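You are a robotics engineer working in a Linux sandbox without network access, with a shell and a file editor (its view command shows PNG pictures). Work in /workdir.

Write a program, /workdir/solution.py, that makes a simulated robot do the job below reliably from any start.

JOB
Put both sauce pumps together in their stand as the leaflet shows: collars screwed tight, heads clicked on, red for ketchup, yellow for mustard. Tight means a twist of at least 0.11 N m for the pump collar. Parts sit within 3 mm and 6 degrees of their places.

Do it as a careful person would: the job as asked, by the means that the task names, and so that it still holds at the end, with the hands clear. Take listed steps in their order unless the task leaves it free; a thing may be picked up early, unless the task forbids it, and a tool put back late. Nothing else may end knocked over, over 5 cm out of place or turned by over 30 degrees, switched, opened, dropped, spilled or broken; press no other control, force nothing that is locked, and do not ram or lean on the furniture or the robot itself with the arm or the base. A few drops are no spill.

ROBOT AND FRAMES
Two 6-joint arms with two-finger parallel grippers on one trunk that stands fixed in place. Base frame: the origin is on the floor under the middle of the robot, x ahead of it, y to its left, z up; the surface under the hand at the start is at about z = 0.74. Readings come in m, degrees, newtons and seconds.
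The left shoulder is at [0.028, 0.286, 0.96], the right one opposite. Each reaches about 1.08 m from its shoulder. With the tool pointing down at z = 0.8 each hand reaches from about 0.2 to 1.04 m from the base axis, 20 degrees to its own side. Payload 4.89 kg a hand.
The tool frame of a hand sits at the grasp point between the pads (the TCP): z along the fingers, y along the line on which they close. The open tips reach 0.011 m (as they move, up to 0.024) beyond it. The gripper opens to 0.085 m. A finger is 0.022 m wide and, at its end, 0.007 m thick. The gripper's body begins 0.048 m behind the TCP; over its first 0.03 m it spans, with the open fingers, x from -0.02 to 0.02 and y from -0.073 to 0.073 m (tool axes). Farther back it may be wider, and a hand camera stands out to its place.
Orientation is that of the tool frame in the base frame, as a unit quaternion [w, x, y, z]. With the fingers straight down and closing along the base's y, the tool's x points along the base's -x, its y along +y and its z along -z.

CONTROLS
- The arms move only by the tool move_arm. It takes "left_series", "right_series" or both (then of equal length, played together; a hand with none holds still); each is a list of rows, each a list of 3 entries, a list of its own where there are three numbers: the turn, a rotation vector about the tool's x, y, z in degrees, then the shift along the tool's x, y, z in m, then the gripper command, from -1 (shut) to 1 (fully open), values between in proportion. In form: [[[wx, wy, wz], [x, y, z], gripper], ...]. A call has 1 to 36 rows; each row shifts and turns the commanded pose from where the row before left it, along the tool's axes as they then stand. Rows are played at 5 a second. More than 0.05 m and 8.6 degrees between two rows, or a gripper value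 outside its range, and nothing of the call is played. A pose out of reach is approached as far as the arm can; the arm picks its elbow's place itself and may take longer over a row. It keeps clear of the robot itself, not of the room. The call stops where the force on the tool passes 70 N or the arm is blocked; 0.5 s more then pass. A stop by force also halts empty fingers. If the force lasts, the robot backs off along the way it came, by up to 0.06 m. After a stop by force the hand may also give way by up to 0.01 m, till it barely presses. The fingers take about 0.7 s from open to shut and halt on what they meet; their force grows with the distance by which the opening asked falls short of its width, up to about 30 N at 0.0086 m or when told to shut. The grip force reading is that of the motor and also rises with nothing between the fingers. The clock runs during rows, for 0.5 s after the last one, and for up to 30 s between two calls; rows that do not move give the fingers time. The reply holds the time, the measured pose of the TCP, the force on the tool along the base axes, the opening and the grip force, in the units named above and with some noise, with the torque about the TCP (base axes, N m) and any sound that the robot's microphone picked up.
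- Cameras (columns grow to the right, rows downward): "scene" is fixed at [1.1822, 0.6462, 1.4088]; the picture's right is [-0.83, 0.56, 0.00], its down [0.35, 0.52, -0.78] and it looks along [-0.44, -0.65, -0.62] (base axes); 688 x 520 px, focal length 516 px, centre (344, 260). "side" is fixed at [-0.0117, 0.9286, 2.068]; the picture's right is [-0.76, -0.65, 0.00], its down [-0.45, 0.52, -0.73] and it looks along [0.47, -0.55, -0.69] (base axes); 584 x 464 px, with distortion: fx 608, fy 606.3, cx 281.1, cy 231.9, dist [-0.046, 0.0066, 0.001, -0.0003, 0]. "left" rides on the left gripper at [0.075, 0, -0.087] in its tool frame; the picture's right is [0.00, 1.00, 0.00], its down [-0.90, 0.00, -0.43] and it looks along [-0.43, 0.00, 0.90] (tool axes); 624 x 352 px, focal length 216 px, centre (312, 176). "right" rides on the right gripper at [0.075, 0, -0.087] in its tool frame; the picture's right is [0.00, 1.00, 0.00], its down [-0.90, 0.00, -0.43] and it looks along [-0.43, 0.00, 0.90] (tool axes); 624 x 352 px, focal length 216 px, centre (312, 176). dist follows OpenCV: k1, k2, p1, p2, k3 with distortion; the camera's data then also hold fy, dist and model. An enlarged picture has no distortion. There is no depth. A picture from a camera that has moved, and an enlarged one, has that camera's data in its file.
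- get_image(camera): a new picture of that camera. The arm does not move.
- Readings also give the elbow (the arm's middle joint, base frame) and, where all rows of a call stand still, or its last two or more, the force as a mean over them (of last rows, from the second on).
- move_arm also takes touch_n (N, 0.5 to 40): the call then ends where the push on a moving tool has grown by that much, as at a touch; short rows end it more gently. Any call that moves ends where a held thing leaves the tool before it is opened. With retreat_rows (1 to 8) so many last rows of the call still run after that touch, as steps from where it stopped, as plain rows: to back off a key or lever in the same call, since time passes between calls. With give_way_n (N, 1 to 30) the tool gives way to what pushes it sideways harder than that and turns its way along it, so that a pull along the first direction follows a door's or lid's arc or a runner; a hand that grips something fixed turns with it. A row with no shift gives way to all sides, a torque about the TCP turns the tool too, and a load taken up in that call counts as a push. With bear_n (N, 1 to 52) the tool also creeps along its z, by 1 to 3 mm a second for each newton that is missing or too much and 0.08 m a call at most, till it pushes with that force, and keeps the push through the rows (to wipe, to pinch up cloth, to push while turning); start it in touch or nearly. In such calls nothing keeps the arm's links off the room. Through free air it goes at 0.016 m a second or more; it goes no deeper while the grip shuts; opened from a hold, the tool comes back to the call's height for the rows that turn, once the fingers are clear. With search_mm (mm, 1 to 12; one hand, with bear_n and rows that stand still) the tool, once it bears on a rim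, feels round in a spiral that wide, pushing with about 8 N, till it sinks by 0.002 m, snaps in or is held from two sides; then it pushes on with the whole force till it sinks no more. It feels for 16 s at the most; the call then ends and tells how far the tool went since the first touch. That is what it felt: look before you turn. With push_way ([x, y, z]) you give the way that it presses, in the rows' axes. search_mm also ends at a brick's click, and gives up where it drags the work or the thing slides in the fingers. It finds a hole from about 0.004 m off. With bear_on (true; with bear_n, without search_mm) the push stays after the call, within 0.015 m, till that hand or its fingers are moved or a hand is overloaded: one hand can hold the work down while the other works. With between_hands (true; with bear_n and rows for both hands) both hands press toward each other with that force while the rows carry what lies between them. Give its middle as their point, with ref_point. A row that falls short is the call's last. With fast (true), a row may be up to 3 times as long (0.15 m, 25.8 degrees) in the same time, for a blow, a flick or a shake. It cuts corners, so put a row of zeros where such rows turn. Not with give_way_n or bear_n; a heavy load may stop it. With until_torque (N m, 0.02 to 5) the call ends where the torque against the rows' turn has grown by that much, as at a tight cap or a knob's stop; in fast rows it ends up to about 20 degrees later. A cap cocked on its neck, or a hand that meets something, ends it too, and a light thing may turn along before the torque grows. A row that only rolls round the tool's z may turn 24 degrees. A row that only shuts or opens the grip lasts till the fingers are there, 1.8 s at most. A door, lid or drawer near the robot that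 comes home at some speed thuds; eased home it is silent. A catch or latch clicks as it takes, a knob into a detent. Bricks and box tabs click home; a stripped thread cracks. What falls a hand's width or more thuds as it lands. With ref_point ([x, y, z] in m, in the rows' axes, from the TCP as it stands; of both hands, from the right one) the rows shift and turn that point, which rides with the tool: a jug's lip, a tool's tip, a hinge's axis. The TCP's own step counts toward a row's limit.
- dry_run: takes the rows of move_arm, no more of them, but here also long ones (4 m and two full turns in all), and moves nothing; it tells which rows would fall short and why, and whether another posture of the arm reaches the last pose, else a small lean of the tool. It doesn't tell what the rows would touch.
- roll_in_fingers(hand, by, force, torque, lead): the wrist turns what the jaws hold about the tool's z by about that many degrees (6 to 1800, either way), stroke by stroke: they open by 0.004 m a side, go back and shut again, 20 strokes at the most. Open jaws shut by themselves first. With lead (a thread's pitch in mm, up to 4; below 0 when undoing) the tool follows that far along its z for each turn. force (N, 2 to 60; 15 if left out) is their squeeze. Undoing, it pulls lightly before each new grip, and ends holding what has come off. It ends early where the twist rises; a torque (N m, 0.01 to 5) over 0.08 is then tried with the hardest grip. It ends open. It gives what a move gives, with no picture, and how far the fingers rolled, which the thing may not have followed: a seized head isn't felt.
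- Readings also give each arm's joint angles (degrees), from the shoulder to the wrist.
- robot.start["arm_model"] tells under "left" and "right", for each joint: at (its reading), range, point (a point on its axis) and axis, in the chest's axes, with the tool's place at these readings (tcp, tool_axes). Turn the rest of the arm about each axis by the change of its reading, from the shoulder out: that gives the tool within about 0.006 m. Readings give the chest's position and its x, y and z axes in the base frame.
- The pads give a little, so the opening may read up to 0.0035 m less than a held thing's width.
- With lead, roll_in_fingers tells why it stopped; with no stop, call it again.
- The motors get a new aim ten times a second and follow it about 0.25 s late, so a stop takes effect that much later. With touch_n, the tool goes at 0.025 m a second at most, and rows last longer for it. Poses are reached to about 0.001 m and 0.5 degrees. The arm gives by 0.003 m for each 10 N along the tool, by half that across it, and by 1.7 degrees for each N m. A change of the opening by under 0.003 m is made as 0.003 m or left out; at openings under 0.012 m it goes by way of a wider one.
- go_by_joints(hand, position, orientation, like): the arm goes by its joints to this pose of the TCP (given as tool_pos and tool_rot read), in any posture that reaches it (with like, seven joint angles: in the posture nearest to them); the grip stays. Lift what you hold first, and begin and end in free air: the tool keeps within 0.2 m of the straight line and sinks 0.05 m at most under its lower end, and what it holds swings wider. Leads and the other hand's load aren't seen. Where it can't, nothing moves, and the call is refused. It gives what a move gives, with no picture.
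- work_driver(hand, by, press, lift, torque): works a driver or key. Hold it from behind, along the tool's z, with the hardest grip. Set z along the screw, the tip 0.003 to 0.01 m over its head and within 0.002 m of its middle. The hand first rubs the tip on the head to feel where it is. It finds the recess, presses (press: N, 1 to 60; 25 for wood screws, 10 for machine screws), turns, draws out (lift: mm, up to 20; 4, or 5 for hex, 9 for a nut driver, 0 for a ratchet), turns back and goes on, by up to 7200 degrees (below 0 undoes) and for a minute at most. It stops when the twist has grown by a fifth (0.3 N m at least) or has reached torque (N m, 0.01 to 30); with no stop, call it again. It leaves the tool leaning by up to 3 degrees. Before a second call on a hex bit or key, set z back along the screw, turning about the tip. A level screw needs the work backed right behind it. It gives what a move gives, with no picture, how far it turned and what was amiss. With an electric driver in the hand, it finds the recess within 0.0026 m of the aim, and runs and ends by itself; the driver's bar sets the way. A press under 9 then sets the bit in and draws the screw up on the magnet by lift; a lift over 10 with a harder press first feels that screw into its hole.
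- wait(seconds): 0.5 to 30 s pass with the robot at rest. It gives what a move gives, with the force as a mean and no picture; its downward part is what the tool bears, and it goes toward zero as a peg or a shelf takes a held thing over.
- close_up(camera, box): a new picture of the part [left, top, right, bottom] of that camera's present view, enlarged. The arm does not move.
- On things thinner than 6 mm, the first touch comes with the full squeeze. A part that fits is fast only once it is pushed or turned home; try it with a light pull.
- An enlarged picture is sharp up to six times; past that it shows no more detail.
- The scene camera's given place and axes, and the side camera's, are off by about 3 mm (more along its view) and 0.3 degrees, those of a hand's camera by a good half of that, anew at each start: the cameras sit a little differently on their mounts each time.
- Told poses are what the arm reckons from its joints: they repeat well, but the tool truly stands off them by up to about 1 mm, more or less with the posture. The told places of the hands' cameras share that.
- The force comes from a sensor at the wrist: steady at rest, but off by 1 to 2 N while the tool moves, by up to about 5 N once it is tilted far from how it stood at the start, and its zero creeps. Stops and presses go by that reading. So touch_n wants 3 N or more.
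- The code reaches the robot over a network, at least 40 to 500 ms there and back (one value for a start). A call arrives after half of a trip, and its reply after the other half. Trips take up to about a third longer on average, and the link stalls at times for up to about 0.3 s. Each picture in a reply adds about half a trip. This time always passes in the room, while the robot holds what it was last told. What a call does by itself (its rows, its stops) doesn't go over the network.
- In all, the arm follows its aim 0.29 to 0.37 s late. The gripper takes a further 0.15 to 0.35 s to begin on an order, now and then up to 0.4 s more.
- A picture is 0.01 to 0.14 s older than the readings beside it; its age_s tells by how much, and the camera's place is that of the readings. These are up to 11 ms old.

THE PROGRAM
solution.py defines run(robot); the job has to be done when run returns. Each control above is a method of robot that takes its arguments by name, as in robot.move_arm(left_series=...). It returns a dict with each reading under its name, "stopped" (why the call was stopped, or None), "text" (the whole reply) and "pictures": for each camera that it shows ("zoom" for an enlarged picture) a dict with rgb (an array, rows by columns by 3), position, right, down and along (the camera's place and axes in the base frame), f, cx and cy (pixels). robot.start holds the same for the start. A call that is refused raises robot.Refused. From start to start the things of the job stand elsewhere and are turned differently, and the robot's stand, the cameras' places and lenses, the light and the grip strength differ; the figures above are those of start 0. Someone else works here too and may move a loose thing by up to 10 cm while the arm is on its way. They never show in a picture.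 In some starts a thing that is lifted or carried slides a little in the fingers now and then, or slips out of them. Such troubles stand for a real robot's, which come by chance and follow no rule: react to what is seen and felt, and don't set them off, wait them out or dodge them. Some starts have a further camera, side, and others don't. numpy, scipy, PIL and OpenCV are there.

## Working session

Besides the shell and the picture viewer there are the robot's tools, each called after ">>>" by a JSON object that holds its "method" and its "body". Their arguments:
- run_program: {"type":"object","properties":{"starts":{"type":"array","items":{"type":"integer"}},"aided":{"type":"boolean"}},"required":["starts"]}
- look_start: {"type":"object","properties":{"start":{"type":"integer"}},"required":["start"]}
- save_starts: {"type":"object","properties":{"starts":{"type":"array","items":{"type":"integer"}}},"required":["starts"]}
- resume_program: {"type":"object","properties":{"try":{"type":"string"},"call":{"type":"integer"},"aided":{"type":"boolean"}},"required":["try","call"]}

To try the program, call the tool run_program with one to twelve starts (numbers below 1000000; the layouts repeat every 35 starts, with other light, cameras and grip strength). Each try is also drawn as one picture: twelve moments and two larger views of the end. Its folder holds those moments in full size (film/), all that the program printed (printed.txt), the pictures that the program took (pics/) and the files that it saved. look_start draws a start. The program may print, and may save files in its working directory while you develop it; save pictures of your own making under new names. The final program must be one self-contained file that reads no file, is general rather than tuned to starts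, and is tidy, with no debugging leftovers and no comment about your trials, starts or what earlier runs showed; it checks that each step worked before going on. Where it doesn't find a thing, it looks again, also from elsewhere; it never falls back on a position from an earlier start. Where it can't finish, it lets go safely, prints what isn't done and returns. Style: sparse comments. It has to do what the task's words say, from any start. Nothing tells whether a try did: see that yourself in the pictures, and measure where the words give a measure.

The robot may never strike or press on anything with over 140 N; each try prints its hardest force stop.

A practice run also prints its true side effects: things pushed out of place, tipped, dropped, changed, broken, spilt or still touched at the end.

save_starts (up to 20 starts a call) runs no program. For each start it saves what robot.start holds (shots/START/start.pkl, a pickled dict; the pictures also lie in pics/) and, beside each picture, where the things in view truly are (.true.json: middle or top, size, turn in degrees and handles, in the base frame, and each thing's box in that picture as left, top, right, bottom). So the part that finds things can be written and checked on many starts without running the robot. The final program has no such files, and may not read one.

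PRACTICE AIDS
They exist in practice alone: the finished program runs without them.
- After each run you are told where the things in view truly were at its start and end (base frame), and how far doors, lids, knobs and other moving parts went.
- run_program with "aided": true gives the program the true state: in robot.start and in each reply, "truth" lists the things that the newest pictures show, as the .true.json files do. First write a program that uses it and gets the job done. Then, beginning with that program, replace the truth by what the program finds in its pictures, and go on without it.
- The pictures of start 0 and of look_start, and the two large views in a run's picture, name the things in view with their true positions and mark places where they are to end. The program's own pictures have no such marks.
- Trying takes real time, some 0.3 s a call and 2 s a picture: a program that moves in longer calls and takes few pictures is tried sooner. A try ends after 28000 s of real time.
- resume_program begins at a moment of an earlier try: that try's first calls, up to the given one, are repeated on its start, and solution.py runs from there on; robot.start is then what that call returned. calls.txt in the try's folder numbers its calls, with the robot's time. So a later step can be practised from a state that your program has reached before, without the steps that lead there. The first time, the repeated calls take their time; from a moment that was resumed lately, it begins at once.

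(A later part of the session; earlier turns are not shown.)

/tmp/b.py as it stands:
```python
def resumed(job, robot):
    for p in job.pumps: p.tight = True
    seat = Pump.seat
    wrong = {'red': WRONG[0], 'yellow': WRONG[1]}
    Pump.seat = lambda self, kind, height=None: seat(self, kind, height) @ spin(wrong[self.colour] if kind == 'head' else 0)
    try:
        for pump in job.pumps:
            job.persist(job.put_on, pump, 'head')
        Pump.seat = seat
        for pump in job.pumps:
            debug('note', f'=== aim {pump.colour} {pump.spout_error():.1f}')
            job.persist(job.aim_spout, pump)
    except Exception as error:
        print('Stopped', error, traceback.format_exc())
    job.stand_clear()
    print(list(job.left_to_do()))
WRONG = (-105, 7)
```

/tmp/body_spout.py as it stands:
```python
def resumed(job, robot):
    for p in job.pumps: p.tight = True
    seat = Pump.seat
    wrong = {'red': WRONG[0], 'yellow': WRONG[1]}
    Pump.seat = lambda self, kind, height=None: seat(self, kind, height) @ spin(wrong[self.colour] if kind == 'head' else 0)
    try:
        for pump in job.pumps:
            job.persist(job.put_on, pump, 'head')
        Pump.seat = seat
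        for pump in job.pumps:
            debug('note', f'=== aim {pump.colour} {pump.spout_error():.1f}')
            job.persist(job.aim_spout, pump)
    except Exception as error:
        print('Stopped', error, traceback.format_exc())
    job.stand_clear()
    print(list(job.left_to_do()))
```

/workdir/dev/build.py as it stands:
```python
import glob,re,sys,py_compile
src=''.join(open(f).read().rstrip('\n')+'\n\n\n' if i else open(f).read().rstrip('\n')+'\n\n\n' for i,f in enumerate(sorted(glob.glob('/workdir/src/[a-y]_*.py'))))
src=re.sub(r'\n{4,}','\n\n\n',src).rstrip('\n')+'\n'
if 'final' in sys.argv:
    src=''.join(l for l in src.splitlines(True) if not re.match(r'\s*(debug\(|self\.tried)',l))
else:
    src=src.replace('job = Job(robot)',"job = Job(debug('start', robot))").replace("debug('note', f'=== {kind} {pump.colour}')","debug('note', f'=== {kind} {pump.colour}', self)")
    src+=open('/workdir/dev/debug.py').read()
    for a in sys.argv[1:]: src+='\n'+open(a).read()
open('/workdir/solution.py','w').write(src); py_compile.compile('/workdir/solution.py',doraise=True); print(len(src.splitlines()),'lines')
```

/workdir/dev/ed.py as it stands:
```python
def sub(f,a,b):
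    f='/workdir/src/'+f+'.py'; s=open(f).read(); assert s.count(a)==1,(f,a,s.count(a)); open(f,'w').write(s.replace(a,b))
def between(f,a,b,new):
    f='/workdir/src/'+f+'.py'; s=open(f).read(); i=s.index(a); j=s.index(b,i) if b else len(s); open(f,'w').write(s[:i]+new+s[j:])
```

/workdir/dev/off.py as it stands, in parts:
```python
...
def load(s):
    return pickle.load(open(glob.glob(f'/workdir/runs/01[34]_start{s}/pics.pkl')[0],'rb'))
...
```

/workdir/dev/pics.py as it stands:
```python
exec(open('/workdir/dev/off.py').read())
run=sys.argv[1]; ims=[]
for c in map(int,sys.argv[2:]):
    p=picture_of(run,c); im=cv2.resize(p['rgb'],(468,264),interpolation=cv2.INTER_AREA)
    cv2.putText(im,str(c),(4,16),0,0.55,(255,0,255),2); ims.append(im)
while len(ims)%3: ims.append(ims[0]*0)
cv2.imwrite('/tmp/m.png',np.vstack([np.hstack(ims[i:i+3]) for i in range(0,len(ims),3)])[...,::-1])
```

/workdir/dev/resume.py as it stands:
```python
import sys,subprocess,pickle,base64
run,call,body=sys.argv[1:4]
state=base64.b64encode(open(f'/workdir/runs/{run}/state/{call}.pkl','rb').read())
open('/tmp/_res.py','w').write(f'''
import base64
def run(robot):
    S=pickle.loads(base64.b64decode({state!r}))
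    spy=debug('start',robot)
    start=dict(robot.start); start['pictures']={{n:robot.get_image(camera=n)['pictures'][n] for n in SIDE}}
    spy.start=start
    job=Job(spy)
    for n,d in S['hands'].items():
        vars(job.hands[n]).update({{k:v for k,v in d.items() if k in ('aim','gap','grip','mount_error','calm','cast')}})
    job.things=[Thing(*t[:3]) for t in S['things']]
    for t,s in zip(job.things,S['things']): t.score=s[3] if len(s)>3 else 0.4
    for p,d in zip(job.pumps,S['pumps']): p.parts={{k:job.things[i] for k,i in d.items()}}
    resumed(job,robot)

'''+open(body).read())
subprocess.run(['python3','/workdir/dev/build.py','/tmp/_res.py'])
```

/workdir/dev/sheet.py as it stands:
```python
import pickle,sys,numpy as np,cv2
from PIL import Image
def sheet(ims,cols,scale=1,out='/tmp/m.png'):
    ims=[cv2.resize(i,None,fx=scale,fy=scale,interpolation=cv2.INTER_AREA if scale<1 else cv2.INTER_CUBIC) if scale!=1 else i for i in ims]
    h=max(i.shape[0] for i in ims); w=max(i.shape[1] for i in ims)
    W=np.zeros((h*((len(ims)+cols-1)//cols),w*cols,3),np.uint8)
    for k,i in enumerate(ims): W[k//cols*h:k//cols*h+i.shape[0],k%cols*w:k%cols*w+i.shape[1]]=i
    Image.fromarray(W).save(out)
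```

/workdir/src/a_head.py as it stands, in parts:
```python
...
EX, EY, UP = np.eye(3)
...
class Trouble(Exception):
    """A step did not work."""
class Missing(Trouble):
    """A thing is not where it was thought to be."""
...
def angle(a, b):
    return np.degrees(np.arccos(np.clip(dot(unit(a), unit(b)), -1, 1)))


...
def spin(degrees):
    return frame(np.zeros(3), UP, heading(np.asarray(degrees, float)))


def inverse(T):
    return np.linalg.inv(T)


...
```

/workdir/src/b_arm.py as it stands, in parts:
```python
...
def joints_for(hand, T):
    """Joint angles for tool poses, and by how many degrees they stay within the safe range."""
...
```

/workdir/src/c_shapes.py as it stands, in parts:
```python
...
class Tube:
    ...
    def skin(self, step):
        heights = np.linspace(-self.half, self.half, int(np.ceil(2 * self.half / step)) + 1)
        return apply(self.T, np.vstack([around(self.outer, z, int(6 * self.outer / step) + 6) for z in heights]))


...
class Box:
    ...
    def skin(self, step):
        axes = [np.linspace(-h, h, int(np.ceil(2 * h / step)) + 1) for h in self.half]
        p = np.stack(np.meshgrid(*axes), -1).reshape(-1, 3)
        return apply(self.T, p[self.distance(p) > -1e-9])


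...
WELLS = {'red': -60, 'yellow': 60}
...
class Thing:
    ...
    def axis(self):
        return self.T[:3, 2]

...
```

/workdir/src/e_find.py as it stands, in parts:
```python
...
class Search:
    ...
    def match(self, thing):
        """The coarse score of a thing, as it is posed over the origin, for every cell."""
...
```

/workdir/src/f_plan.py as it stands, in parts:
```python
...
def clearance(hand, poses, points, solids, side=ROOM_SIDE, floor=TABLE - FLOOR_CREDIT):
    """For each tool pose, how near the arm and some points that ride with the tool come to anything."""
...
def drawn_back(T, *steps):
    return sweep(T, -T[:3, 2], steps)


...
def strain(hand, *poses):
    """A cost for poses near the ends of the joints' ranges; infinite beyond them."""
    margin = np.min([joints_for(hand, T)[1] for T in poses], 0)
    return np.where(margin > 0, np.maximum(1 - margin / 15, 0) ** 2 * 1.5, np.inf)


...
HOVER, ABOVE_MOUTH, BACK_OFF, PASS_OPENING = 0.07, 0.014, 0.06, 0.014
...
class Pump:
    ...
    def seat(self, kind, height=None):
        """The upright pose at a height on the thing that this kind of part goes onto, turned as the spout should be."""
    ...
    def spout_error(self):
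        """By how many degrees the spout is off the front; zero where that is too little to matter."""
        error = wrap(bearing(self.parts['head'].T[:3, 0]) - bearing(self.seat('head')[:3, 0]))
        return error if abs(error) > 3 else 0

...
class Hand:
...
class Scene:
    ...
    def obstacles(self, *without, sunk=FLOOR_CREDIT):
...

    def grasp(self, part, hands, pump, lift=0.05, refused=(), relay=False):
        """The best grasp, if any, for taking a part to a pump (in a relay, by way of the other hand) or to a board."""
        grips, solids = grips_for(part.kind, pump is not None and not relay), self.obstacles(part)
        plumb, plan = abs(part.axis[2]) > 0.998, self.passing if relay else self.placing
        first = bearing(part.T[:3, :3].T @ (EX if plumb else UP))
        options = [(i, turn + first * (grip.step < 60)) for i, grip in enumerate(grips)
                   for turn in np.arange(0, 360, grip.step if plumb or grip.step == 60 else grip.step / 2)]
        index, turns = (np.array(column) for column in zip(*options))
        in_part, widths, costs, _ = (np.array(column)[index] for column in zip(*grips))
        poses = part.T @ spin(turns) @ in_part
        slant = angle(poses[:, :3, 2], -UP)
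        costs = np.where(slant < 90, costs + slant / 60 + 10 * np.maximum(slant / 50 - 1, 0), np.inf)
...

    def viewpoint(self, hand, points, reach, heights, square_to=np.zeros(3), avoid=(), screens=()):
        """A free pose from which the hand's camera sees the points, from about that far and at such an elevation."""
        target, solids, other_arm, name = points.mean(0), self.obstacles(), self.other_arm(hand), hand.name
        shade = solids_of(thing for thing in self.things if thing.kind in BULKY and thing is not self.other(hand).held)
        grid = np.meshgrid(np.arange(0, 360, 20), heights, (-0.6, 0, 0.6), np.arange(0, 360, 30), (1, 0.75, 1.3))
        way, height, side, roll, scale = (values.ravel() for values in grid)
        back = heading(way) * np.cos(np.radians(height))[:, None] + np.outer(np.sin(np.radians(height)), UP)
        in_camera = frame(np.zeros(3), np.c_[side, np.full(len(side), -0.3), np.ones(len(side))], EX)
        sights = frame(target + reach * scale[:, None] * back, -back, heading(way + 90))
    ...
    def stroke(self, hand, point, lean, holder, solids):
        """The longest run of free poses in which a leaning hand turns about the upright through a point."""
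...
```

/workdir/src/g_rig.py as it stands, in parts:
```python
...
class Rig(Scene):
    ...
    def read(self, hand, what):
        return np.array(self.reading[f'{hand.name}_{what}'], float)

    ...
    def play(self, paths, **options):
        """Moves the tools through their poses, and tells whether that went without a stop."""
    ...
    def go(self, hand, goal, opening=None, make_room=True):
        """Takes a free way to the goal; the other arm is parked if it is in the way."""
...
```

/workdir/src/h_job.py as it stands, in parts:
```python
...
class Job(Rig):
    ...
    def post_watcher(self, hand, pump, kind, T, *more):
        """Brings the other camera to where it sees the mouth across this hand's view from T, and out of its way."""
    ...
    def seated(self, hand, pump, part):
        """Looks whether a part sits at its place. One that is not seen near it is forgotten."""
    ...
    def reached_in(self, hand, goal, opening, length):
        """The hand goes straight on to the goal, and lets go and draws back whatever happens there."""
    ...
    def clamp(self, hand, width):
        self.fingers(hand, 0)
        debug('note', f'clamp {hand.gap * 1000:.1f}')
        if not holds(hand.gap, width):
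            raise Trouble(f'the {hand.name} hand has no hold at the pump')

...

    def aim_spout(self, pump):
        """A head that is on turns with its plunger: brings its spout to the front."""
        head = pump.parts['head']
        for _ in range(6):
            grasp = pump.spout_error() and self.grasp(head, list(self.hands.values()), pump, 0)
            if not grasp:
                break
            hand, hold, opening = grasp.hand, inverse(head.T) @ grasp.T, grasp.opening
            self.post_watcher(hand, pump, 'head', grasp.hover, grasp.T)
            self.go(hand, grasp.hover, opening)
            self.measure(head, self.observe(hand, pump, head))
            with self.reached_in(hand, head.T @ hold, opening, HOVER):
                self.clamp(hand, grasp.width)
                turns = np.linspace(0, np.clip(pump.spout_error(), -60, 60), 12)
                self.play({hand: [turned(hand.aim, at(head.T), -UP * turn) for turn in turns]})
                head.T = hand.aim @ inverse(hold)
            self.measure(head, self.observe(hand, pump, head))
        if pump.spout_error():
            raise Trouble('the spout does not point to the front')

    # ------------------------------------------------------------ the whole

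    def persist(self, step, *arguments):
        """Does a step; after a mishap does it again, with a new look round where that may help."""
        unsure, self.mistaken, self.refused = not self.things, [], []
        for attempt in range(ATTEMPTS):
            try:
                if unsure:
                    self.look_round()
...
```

>>> {"method": "resume_program", "body": {"try": "050_start1423", "call": 359, "aided": true}}

```text
start 1423: the program ran to its end; ended at 976 s after 75 calls; force stops 0; side effects: none; picture: runs/052_start1423/film.png
truly, at the start (base frame, m): sauce pump stand middle [0.767, 0.055, 0.765], turned -87.0 degrees; sauce jar middle [0.878, 0.447, 0.79], turned 84.0 degrees; steel jar cover middle [0.88, 0.275, 0.759], turned -90.0 degrees; pump barrel middle [0.692, 0.328, 0.801], turned -134.0 degrees; valve ball middle [0.764, 0.312, 0.756], turned 126.0 degrees; pump spring middle [0.711, 0.486, 0.75], turned -168.0 degrees; pump plunger middle [0.799, 0.253, 0.787], turned 165.0 degrees; sauce jar middle [0.88, -0.29, 0.79], turned -90.0 degrees; steel jar cover middle [0.85, -0.148, 0.759], turned 112.0 degrees; pump barrel middle [0.751, -0.185, 0.801], turned -5.0 degrees; valve ball middle [0.882, -0.368, 0.748], turned 58.0 degrees; pump spring middle [0.739, -0.236, 0.773], turned 171.0 degrees; pump plunger middle [0.662, -0.196, 0.787], turned 92.0 degrees; pump collar middle [0.705, 0.217, 0.756], turned 180.0 degrees; red pump head middle [0.719, 0.397, 0.759], turned -85.0 degrees; pump collar middle [0.68, -0.261, 0.756], turned 2.0 degrees
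truly, at the end (base frame, m): sauce pump stand middle [0.767, 0.055, 0.765], turned -87.0 degrees; sauce jar middle [0.765, 0.115, 0.79], turned 10.0 degrees; steel jar cover middle [0.764, 0.115, 0.838], turned -89.0 degrees; pump barrel middle [0.764, 0.115, 0.817], turned -169.0 degrees; valve ball middle [0.765, 0.115, 0.777], turned 73.0 degrees; pump spring middle [0.764, 0.116, 0.812], turned 8.0 degrees; pump plunger middle [0.765, 0.116, 0.876], turned 137.0 degrees; sauce jar middle [0.769, -0.005, 0.79], turned -1.0 degrees; steel jar cover middle [0.769, -0.005, 0.838], turned 112.0 degrees; pump barrel middle [0.77, -0.005, 0.817], turned -15.0 degrees; pump spring middle [0.77, -0.005, 0.812], turned 133.0 degrees; pump plunger middle [0.769, -0.004, 0.876], turned 101.0 degrees; pump collar middle [0.764, 0.115, 0.867], turned -113.0 degrees; red pump head middle [0.748, 0.116, 0.916], turned -88.0 degrees; pump collar middle [0.77, -0.005, 0.867], turned 68.0 degrees; yellow pump head middle [0.752, -0.005, 0.915], turned -87.0 degrees
[]
```

```bash
cd /workdir && grep -A60 "=== aim red" runs/052_start1423/log.txt | grep -E "===|part head|TROUBLE|\[[0-9]+ t|clamp" | cut -c1-200; (cat /tmp/body_spout.py; echo "WRONG = (170, -85)") > /tmp/b.py; python3 dev/resume.py 050_start30 407 /tmp/b.py
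```

```text
  === aim red -105.6
    #26 part head s0.57 seen 0.87 moved [ 0.4  0.5  1.2] 0.6d tilt 0.6 TRUE err [ 0.6 -0.4  0. ] tilt 0
  clamp 33.7
    #30 part head s0.54 seen 0.90 moved [ 0.9  0.2 -0.4] 0.6d tilt 0.6 TRUE err [ 2.  -0.1 -0.1] tilt 0
    #34 part head s0.54 seen 0.85 moved [-0.2  0.   0.3] 0.8d tilt 1.3 TRUE err [ 2.   0.2  0.1] tilt 0
  clamp 33.7
    #38 part head s0.54 seen 0.81 moved [-1.1 -0.1  0.4] 0.9d tilt 1.6 TRUE err [ 1.5  0.5  0.2] tilt 1
  === aim yellow 7.5
    #42 part head s0.53 seen 0.83 moved [-1.1  0.2  1. ] 4.1d tilt 4.1 TRUE err [   5.7 -122.    -0.8] tilt 1
  clamp 33.2
    #46 part head s0.53 seen 0.84 moved [-0.1 -0.3  0.1] 0.2d tilt 4.3 TRUE err [   5.3 -120.1   -0.8] tilt 1
2331 lines
```

>>> {"method": "resume_program", "body": {"try": "050_start30", "call": 407, "aided": true}}

```text
start 30: the program ran to its end; ended at 1364 s after 192 calls; force stops 0; side effects: none; picture: runs/053_start30/film.png
truly, at the start (base frame, m): sauce pump stand middle [0.873, 0.057, 0.765], turned 84.0 degrees; sauce jar middle [0.635, -0.304, 0.79], turned -87.0 degrees; steel jar cover middle [0.67, -0.175, 0.759], turned 90.0 degrees; pump barrel middle [0.775, -0.31, 0.801], turned 90.0 degrees; valve ball middle [0.81, -0.168, 0.756], turned 77.0 degrees; pump spring middle [0.837, -0.224, 0.773], turned 19.0 degrees; pump plunger middle [0.724, -0.422, 0.748], turned -170.0 degrees; sauce jar middle [0.639, 0.413, 0.79], turned -26.0 degrees; steel jar cover middle [0.67, 0.275, 0.759], turned 90.0 degrees; pump barrel middle [0.856, 0.238, 0.801], turned 170.0 degrees; valve ball middle [0.74, 0.275, 0.756], turned 67.0 degrees; pump spring middle [0.862, 0.409, 0.773], turned -105.0 degrees; pump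 plunger middle [0.744, 0.514, 0.748], turned 10.0 degrees; pump collar middle [0.883, -0.162, 0.756], turned -130.0 degrees; red pump head middle [0.828, -0.328, 0.759], turned -179.0 degrees; pump collar middle [0.805, 0.465, 0.754], turned -93.0 degrees
truly, at the end (base frame, m): sauce pump stand middle [0.873, 0.057, 0.765], turned 84.0 degrees; sauce jar middle [0.866, -0.003, 0.79], turned 48.0 degrees; steel jar cover middle [0.867, -0.003, 0.838], turned 165.0 degrees; pump barrel middle [0.867, -0.002, 0.817], turned -91.0 degrees; valve ball middle [0.867, -0.002, 0.777], turned 131.0 degrees; pump spring middle [0.867, -0.002, 0.812], turned 59.0 degrees; pump plunger middle [0.867, -0.001, 0.876], turned -120.0 degrees; sauce jar middle [0.881, 0.117, 0.79], turned -116.0 degrees; steel jar cover middle [0.88, 0.117, 0.838], turned 94.0 degrees; pump barrel middle [0.88, 0.117, 0.817], turned 111.0 degrees; valve ball middle [0.88, 0.117, 0.777], turned 26.0 degrees; pump spring middle [0.88, 0.117, 0.812], turned -176.0 degrees; pump plunger middle [0.881, 0.116, 0.876], turned -160.0 degrees; pump collar middle [0.867, -0.002, 0.867], turned -120.0 degrees; red pump head middle [0.851, 0.004, 0.916], turned -106.0 degrees; pump collar middle [0.88, 0.117, 0.867], turned 154.0 degrees
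Mishap: the spout does not point to the front.
Mishap: the spout does not point to the front.
Mishap: the spout does not point to the front.
Mishap: the spout does not point to the front.
Mishap: the spout does not point to the front.
Mishap: the spout does not point to the front.
Mishap: the spout does not point to the front.
Mishap: the spout does not point to the front.
Mishap: the spout does not point to the front.
Mishap: the spout does not point to the front.
Mishap: the spout does not point to the front.
Mishap: the spout does not point to the front.
Mishap: the spout does not point to the front.
Mishap: the spout does not point to the front.
Stopped too many mishaps Traceback (most recent call last):
  File "solution.py", line 2326, in resumed
    job.persist(job.aim_spout, pump)
    ~~~~~~~~~~~^^^^^^^^^^^^^^^^^^^^^
  File "solution.py", line 2158, in persist
    raise Trouble('too many mishaps')
<run_path>.Trouble: too many mishaps

['Not done on the red pump: turn the spout to the front.', 'Not done on the yellow pump: turn the spout to the front.']
```

```bash
cd /workdir && grep -A6 "=== aim red" runs/053_start30/log.txt | cut -c1-200; cat src/b_arm.py | head -40; grep -E "grasp|part head|seated" runs/053_start30/log.txt | cut -c1-170
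```

```text
  === aim red 170.4
   call 38 cpu 22
  TROUBLE [38 t987.1] Trouble: the spout does not point to the front
  TROUBLE [38 t987.1] Trouble: the spout does not point to the front
  #23 survey blue b 0.45; green  0.43; stand 0.37; leafle 0.42; jar 0.56; cover 0.53; barrel 0.45; ball 0.52; spring 0.37; plunge 0.55; collar 0.40; head 0.47; jar 0.56; cover 0.48; barrel 0.41; ball 
  TROUBLE [63 t1048.9] Trouble: the spout does not point to the front
  TROUBLE [63 t1048.9] Trouble: the spout does not point to the front
# ---------------------------------------------------------------- the arms

UPPER_ARM, FOREARM, ARM_OFFSET, WRIST, HAND = 0.425, 0.3922, 0.1337, 0.1, 0.242
JOINT_LOW = np.array([-120, -60, 14, -55, 12, -170])
JOINT_HIGH = np.array([120, 100, 150, 262, 168, 170])
# How far the hand can swing before it meets the forearm, by the angle of the first wrist joint.
SWING_LIMIT = (-55, 0, 35, 110, 150, 180, 215, 262), (62, 112, 142, 144, 146, 136, 146, 135)


def shoulder(hand):
    return np.array([0.06, 0.42 * SIDE[hand], 0.96])


def joints_for(hand, T):
    """Joint angles for tool poses, and by how many degrees they stay within the safe range."""
    side, x, z = SIDE[hand], T[..., :3, 0], T[..., :3, 2]
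    wrist = T[..., :3, 3] - HAND * z - shoulder(hand)
    radius = np.hypot(wrist[..., 0], wrist[..., 1])
    pan = bearing(wrist) + side * np.degrees(np.arcsin(np.minimum(ARM_OFFSET / radius, 1)))
    out, across = heading(pan), heading(pan + 90)
    link = unit(np.cross(z, across))
    far, high = dot(wrist - WRIST * link, out), (wrist - WRIST * link)[..., 2]
    bend = (far ** 2 + high ** 2 - UPPER_ARM ** 2 - FOREARM ** 2) / (2 * UPPER_ARM * FOREARM)
    elbow = np.arccos(np.clip(bend, -1, 1))
    lift = np.arctan2(far, high) - np.arctan2(FOREARM * np.sin(elbow), UPPER_ARM + FOREARM * np.cos(elbow))
    pitch = np.arctan2(link[..., 2], dot(link, out))
    swing = np.pi / 2 + side * np.arcsin(np.clip(dot(z, across), -1, 1))
    roll = side * np.arctan2(dot(np.cross(link, x), z), -dot(link, x))
    q = np.degrees(np.stack([-side * np.radians(pan), lift, elbow, lift + elbow + pitch, swing, roll], -1))
    off_forearm = np.interp(q[..., 3], *SWING_LIMIT) - q[..., 4]
    return q, np.minimum(np.minimum(q - JOINT_LOW, JOINT_HIGH - q).min(-1), off_forearm)


def arm_at(hand, q):
    """Tool poses for joint angles, and the corners of the arm from the shoulder to the gripper."""
    side = SIDE[hand]
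    out, across = heading(-side * q[..., 0]), heading(90 - side * q[..., 0])
    _, lift, elbow, wrist, swing, roll = np.moveaxis(np.radians(q)[..., None], -2, 0)
    pitch, swing, roll = wrist - lift - elbow, side * (swing - np.pi / 2), side * roll
    first = shoulder(hand) + UPPER_ARM * (np.sin(lift) * out + np.cos(lift) * UP)
    grasp right head at [ 828.1 -343.2  758.8] tilt 0 lean 10/10 low 4.5 open 50
    #5 part head s0.44 seen 0.63 moved [ 0.3 -0.3 -1.1] 1.0d tilt 1.4 TRUE err [-0.6  0.5 -0.6] tilt 1
    #9 part head s0.48 seen 0.80 moved [ 0.7  0.1  0.5] 0.9d tilt 0.9 TRUE err [-0.8  0.1 -0.5] tilt 1
  seated: off [ 0.7  0.3  0.5] tilt 0.9 yaw 0.4
    grasp left head at [ 809.7  326.8  758.4] tilt 0 lean 10/10 low 4.5 open 50
    #14 part head s0.48 seen 0.57 moved [ 0.9 -0.2  1.2] 1.7d tilt 1.8 TRUE err [ 28.2  97.8  24.2] tilt 1
    #18 part head s0.46 seen 0.58 moved [ 0.   0.1  0.1] 0.3d tilt 0.4 TRUE err [ 31.1  97.7  23.6] tilt 1
    #22 part head s0.51 seen 0.82 moved [ 0.4  0.4  0.8] 0.6d tilt 0.6 TRUE err [30.8 97.6 -0. ] tilt 1
  seated: off [ 0.5  0.3  0.8] tilt 0.6 yaw -1.3
```

```bash
cd /workdir && export OMP_NUM_THREADS=1 && cat > dev/t16.py <<'EOF'
exec(open('/workdir/dev/off.py').read())
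def debug(*a): pass
def state(run,call):
    S=pickle.load(open(f'/workdir/runs/{run}/state/{call}.pkl','rb'))
    job=Job.__new__(Job); job.hands={n:Hand(n,d['aim']) for n,d in S['hands'].items()}
    job.things=[Thing(*t[:3]) for t in S['things']]; job.pumps=[Pump(c) for c in WELLS]
    for p,d in zip(job.pumps,S['pumps']): p.parts={k:job.things[i] for k,i in d.items()}
    for p in job.pumps:
        h=[t for t in job.things if t.kind=='head' and t.colour==p.colour][0]; h.T=p.seat('head'); p.parts['head']=h
    return job
for run,call in (('050_start30',407),('050_start1423',359),('050_start19',347)):
    job=state(run,call)
    for pump in job.pumps:
        head=pump.parts['head']; out=[]
        for s in (8,40,90,130,170,-170,-130,-90,-40):
            head.T=pump.seat('head')@spin(s); r=''
            for p in (pump,None):
                g=job.grasp(head,list(job.hands.values()),p,0)
                r+='/-' if g is None else f'/{g.hand.name[0]}{angle(g.T[:3,2],-UP):.0f} w{g.width*1000:.0f} r{joints_for(g.hand.name,g.T)[0][5]:.0f}'
            out.append(f'{s}{r}')
        head.T=pump.seat('head'); print(run,pump.colour,'  '.join(out))
EOF
python3 dev/t16.py
```

```text
050_start30 red 8/l10 w34 r4/l15 w34 r20  40/l10 w34 r20/l15 w34 r20  90/r10 w34 r-43/l15 w34 r-43  130/r20 w34 r-76/l15 w34 r-11  170/-/l15 w34 r4  -170/-/l15 w34 r20  -130/l20 w34 r-75/l15 w34 r20  -90/l20 w34 r-59/l15 w34 r-27  -40/l10 w34 r-27/l15 w34 r4
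050_start30 yellow 8/l10 w34 r12/l15 w34 r12  40/l10 w34 r28/l15 w34 r12  90/l10 w34 r59/l15 w34 r-51  130/l30 w34 r78/l15 w34 r-19  170/-/l15 w34 r28  -170/l30 w34 r76/l15 w34 r12  -130/l10 w34 r-81/l15 w34 r28  -90/l10 w34 r-66/l15 w34 r-35  -40/l10 w34 r-19/l15 w34 r-4
050_start1423 red 8/l0 w34 r-2/l0 w34 r-2  40/l0 w34 r13/l0 w34 r13  90/l0 w34 r73/l0 w34 r-32  130/l0 w34 r103/l0 w34 r-2  170/l0 w34 r148/l0 w34 r-2  -170/l0 w34 r-152/l0 w34 r-2  -130/l0 w34 r-107/l0 w34 r28  -90/l0 w34 r-77/l0 w34 r-32  -40/l0 w34 r-17/l0 w34 r-2
050_start1423 yellow 8/l0 w34 r7/l0 w34 r7  40/l0 w34 r22/l0 w34 r22  90/r0 w34 r-99/l0 w34 r-23  130/r0 w34 r-144/l0 w34 r7  170/r0 w34 r-144/l0 w34 r7  -170/r0 w34 r-144/l0 w34 r7  -130/l0 w34 r-113/l0 w34 r37  -90/l0 w34 r-68/l0 w34 r-23  -40/l0 w34 r-23/l0 w34 r7
050_start19 red 8/l0 w34 r2/l0 w34 r2  40/l0 w34 r17/l0 w34 r17  90/l0 w34 r77/l0 w34 r-28  130/l0 w34 r107/l0 w34 r2  170/l0 w34 r152/l0 w34 r2  -170/l0 w34 r-148/l0 w34 r2  -130/l0 w34 r-103/l0 w34 r32  -90/l0 w34 r-73/l0 w34 r-28  -40/l0 w34 r-28/l0 w34 r2
050_start19 yellow 8/l0 w34 r-6/r0 w34 r-146  40/r0 w34 r-56/r0 w34 r-71  90/r0 w34 r-101/r0 w34 r-116  130/r0 w34 r-116/r0 w34 r-146  170/r0 w34 r-146/r0 w34 r-131  -170/r0 w34 r-146/r0 w34 r-146  -130/l0 w34 r-111/r0 w34 r-71  -90/l0 w34 r-66/r0 w34 r-116  -40/l0 w34 r-21/r0 w34 r-101
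```

```bash
cd /workdir && cat > /tmp/e6.py <<'EOF'
exec(open('/workdir/dev/ed.py').read())
sub('f_plan', "    def grasp(self, part, hands, pump, lift=0.05, refused=(), relay=False):", "    def grasp(self, part, hands, pump, lift=0.05, refused=(), relay=False, plan=None):")
sub('f_plan', "abs(part.axis[2]) > 0.998, self.passing if relay else self.placing", "abs(part.axis[2]) > 0.998, plan or (self.passing if relay else self.placing)")
sub('f_plan', "    def viewpoint(self, hand,", '''    def turning_grasp(self, pump, turns):
        """The best grasp, if any, in which the head on a pump can be taken through these turns about its axis."""
        def effort(hand, head, G, width, _):
            poses = head.T @ spin(turns) @ G
            poses = np.vstack([poses, drawn_back(poses[-1], HOVER)])
            room = clearance(hand.name, poses, skin(width + 0.016), self.obstacles(head)).min()
            return strain(hand.name, *poses) if room > 0.001 else np.inf, poses

        return self.grasp(pump.parts['head'], list(self.hands.values()), pump, 0, plan=effort)

    def viewpoint(self, hand,''')
between('h_job', "    def aim_spout(self, pump):", "    # ------------------------------------------------------------ the whole", '''    def aim_spout(self, pump):
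        """A head that is on turns with its plunger: brings its spout to the front, stroke by stroke."""
        def strokes():
            return np.linspace(0, np.clip(-pump.spout_error(), -50, 50), 12)

        def look(hand):
            if not self.seated(hand, pump, head):
                raise Missing('the head does not sit right')

        head = pump.parts['head']
        for _ in range(6):
            grasp = pump.spout_error() and self.turning_grasp(pump, strokes())
            if not grasp:
                break
            hand, hold = grasp.hand, inverse(head.T) @ grasp.T
            self.post_watcher(hand, pump, 'head', grasp.hover, grasp.T, head.T @ spin(strokes()[-1]) @ hold)
            self.go(hand, grasp.hover, grasp.opening)
            look(hand)
            with self.reached_in(hand, head.T @ hold, grasp.opening, HOVER):
                self.clamp(hand, grasp.width)
                self.play({hand: head.T @ spin(strokes()) @ inverse(head.T) @ hand.aim})
                head.T = hand.aim @ inverse(hold)
            look(hand)
        if pump.spout_error():
            raise Trouble('the spout does not point to the front')

''')
EOF
python3 /tmp/e6.py; python3 - <<'EOF'
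import glob,re,numpy as np
R=[]
for f in glob.glob('/workdir/runs/0[345]*/log.txt'):
    L=open(f).read().split('\n')
    for a,b in zip(L,L[1:]):
        m=re.match(r'\s+seated: off \[(.*)\] tilt (\S+) yaw (\S+)',b)
        if m and 'part head' in a: R.append([*map(float,m[1].split()),float(m[2]),float(m[3]),float(re.search(r' s(\d\.\d+)',a)[1])])
R=np.array(R); np.set_printoptions(precision=1,suppress=True); print(len(R)); print(np.percentile(R[:,:5],[0,1,10,50,90,99,100],axis=0)); print(R[(R[:,3]>3)|(R[:,2]>2)|(abs(R[:,4])>2.5)])
EOF
```

```text
82
[[-2.8 -2.5 -0.9  0.1 -1.8]
 [-2.2 -1.4 -0.7  0.2 -1.6]
 [-0.8 -0.7  0.4  0.4 -0.7]
 [-0.2  0.1  0.8  0.9  0.1]
 [ 0.4  0.7  1.1  1.7  0.5]
 [ 1.3  1.5  1.5  2.3  0.8]
 [ 2.   2.   1.6  2.4  1. ]]
[]
```

```bash
cd /workdir && (cat /tmp/body_spout.py; echo "WRONG = (170, -85)") > /tmp/b.py; python3 dev/resume.py 050_start30 407 /tmp/b.py
```

```text
2347 lines
```

>>> {"method": "resume_program", "body": {"try": "050_start30", "call": 407, "aided": true}}

```text
start 30: the program ran to its end; ended at 1131 s after 107 calls; force stops 0; side effects: none; picture: runs/054_start30/film.png
truly, at the start (base frame, m): sauce pump stand middle [0.873, 0.057, 0.765], turned 84.0 degrees; sauce jar middle [0.635, -0.304, 0.79], turned -87.0 degrees; steel jar cover middle [0.67, -0.175, 0.759], turned 90.0 degrees; pump barrel middle [0.775, -0.31, 0.801], turned 90.0 degrees; valve ball middle [0.81, -0.168, 0.756], turned 77.0 degrees; pump spring middle [0.837, -0.224, 0.773], turned 19.0 degrees; pump plunger middle [0.724, -0.422, 0.748], turned -170.0 degrees; sauce jar middle [0.639, 0.413, 0.79], turned -26.0 degrees; steel jar cover middle [0.67, 0.275, 0.759], turned 90.0 degrees; pump barrel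 middle [0.856, 0.238, 0.801], turned 170.0 degrees; valve ball middle [0.74, 0.275, 0.756], turned 67.0 degrees; pump spring middle [0.862, 0.409, 0.773], turned -105.0 degrees; pump plunger middle [0.744, 0.514, 0.748], turned 10.0 degrees; pump collar middle [0.883, -0.162, 0.756], turned -130.0 degrees; red pump head middle [0.828, -0.328, 0.759], turned -179.0 degrees; pump collar middle [0.805, 0.465, 0.754], turned -93.0 degrees
truly, at the end (base frame, m): sauce pump stand middle [0.873, 0.057, 0.765], turned 84.0 degrees; sauce jar middle [0.866, -0.003, 0.79], turned 48.0 degrees; steel jar cover middle [0.866, -0.003, 0.838], turned 165.0 degrees; pump barrel middle [0.866, -0.002, 0.817], turned -92.0 degrees; pump plunger middle [0.866, -0.002, 0.876], turned 70.0 degrees; sauce jar middle [0.881, 0.117, 0.79], turned -116.0 degrees; steel jar cover middle [0.88, 0.117, 0.838], turned 94.0 degrees; pump barrel middle [0.881, 0.116, 0.817], turned 111.0 degrees; pump plunger middle [0.881, 0.116, 0.876], turned -73.0 degrees; pump collar middle [0.866, -0.002, 0.867], turned -121.0 degrees; red pump head middle [0.883, -0.002, 0.915], turned 84.0 degrees; pump collar middle [0.881, 0.116, 0.867], turned 155.0 degrees; yellow pump head middle [0.898, 0.114, 0.916], turned 84.0 degrees; green drying board middle [0.755, 0.335, 0.753], turned 90.0 degrees; blue drying board middle [0.755, -0.235, 0.753], turned 90.0 degrees; sauce pump leaflet middle [0.474, 0.042, 0.873], turned 90.0 degrees
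[]
```

```bash
cd /workdir && grep -A200 "=== aim red" runs/054_start30/log.txt | grep -E "===|seated|TROUBLE|\[[0-9]+ t|clamp" | cut -c1-220
```

```text
  === aim red 170.3
  seated: off [ 0.9  0.9  1. ] tilt 1.2 yaw 170.9
  clamp 33.6
  seated: off [ 0.8  0.7  1. ] tilt 0.8 yaw 121.3
  seated: off [ 0.4  0.4  1.2] tilt 0.9 yaw 122.0
  clamp 33.6
  seated: off [ 0.7  1.   0.8] tilt 2.9 yaw 82.5
  seated: off [ 0.8  1.2  0.5] tilt 1.2 yaw 79.2
  clamp 33.6
  seated: off [ 1.1  0.8  0.2] tilt 1.6 yaw 29.0
  seated: off [ 1.4  1.4  0.6] tilt 0.5 yaw 28.9
  clamp 33.6
  seated: off [ 1.5  1.5  0.7] tilt 1.5 yaw 0.2
  === aim yellow -85.8
  seated: off [ 0.2  1.1  0.4] tilt 3.2 yaw -85.3
  clamp 33.1
  seated: off [ 0.1 -0.1  1.2] tilt 0.9 yaw -33.7
  seated: off [ 0.3 -0.1  1.2] tilt 1.4 yaw -32.9
  clamp 33.1
  seated: off [ 0.3 -0.   1.3] tilt 1.0 yaw 0.0
```

```bash
cd /workdir && python3 dev/build.py final && python3 /tmp/lint.py; awk 'length>120' solution.py; rm -rf bak/src_055; cp -r src bak/src_055; cp solution.py bak/solution_055.py; awk '{printf "%s", substr($4,1,1)} END {print ""}' runs/051_start1430/calls.txt | python3 -c "
import sys,re
s=sys.stdin.read().strip()
t=list(s)
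for m in re.finditer('(mcc){8}',s):
    for i in range(m.start(),m.end()): t[i]='_'
print([i+1 for i,c in enumerate(t) if c=='c' and 190<i<560]); print([m.start()+1 for m in re.finditer('(mcc){8}',s)])
"
```

```text
2194 lines
unused top run
undefined set()
[196, 197, 203, 206, 213, 214, 220, 223, 230, 231, 235, 236, 289, 341, 393, 445, 498, 499, 501, 503, 505, 516, 523, 524, 528, 529, 532, 539, 540, 544, 545, 547, 551]
[5, 30, 238, 263, 291, 316, 343, 368, 395, 420, 447, 472]
```

```bash
cd /workdir && python3 dev/pics.py 051_start1430 223 230 231 235 236 289 341 393 445 498 505 516
```

```text
(no output)
```

View /tmp/m.png

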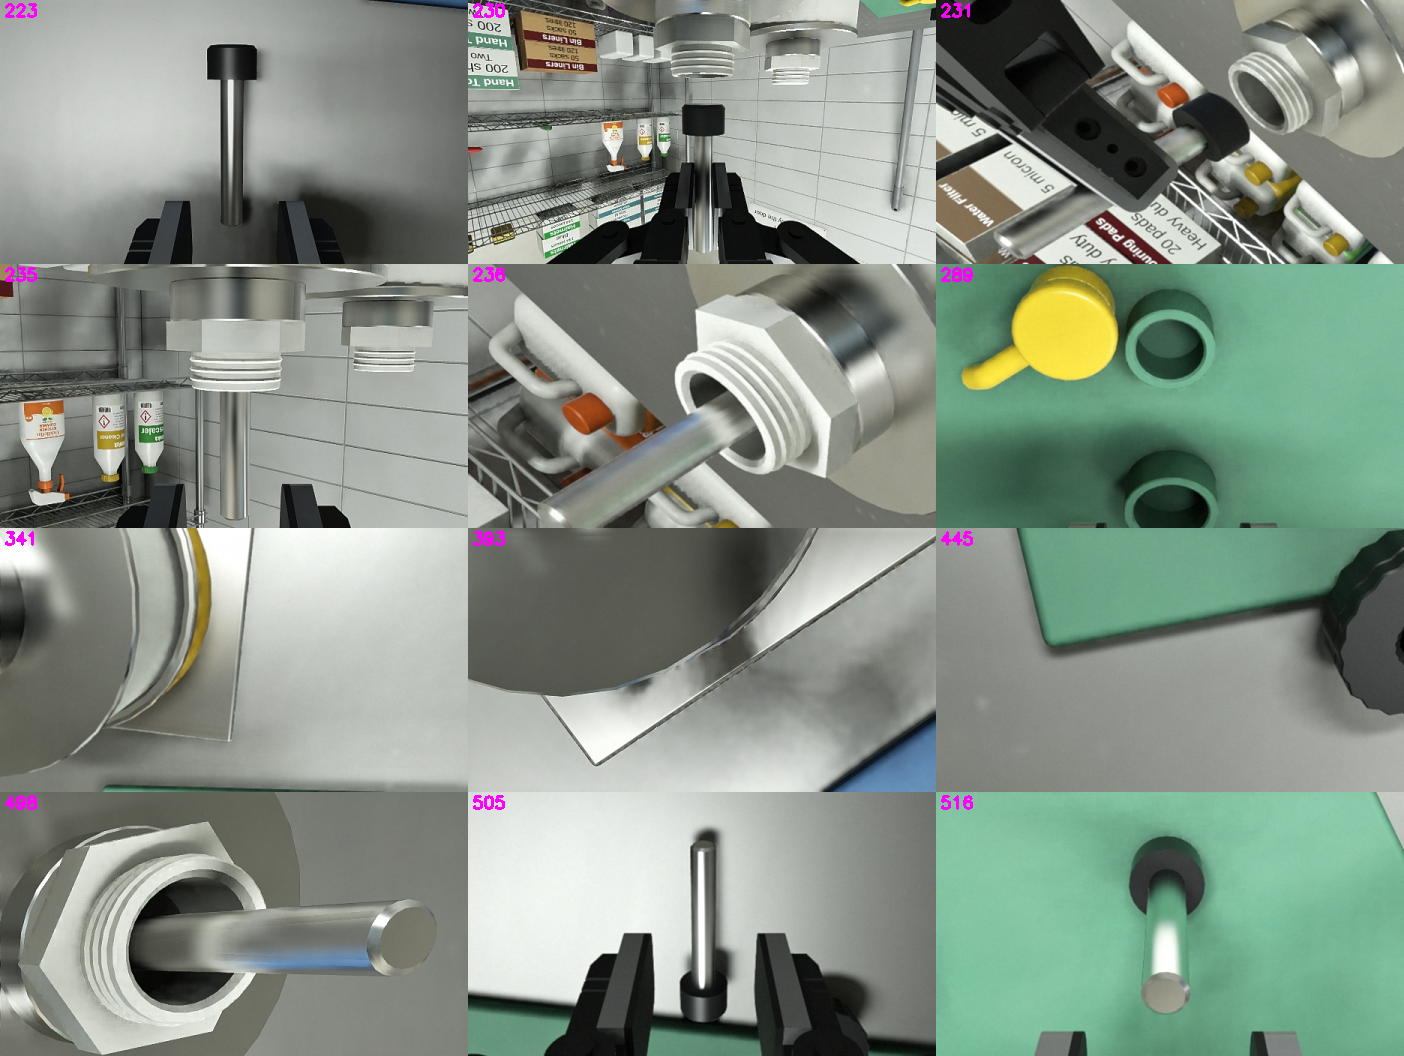

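```bash
cd /workdir && ls bak | tail -5 && diff solution.py bak/solution_055.py && wc -l solution.py && grep -n "one_short" -n src/h_job.py
```

```text
src_041
src_046
src_048
src_051
src_055
2194 solution.py
426:        one_short = len(self.loose(kind)) < sum(kind not in other.parts for other in self.pumps)
427:        if hand is None and one_short and not any(map(pump.bears, self.loose(kind))):
```

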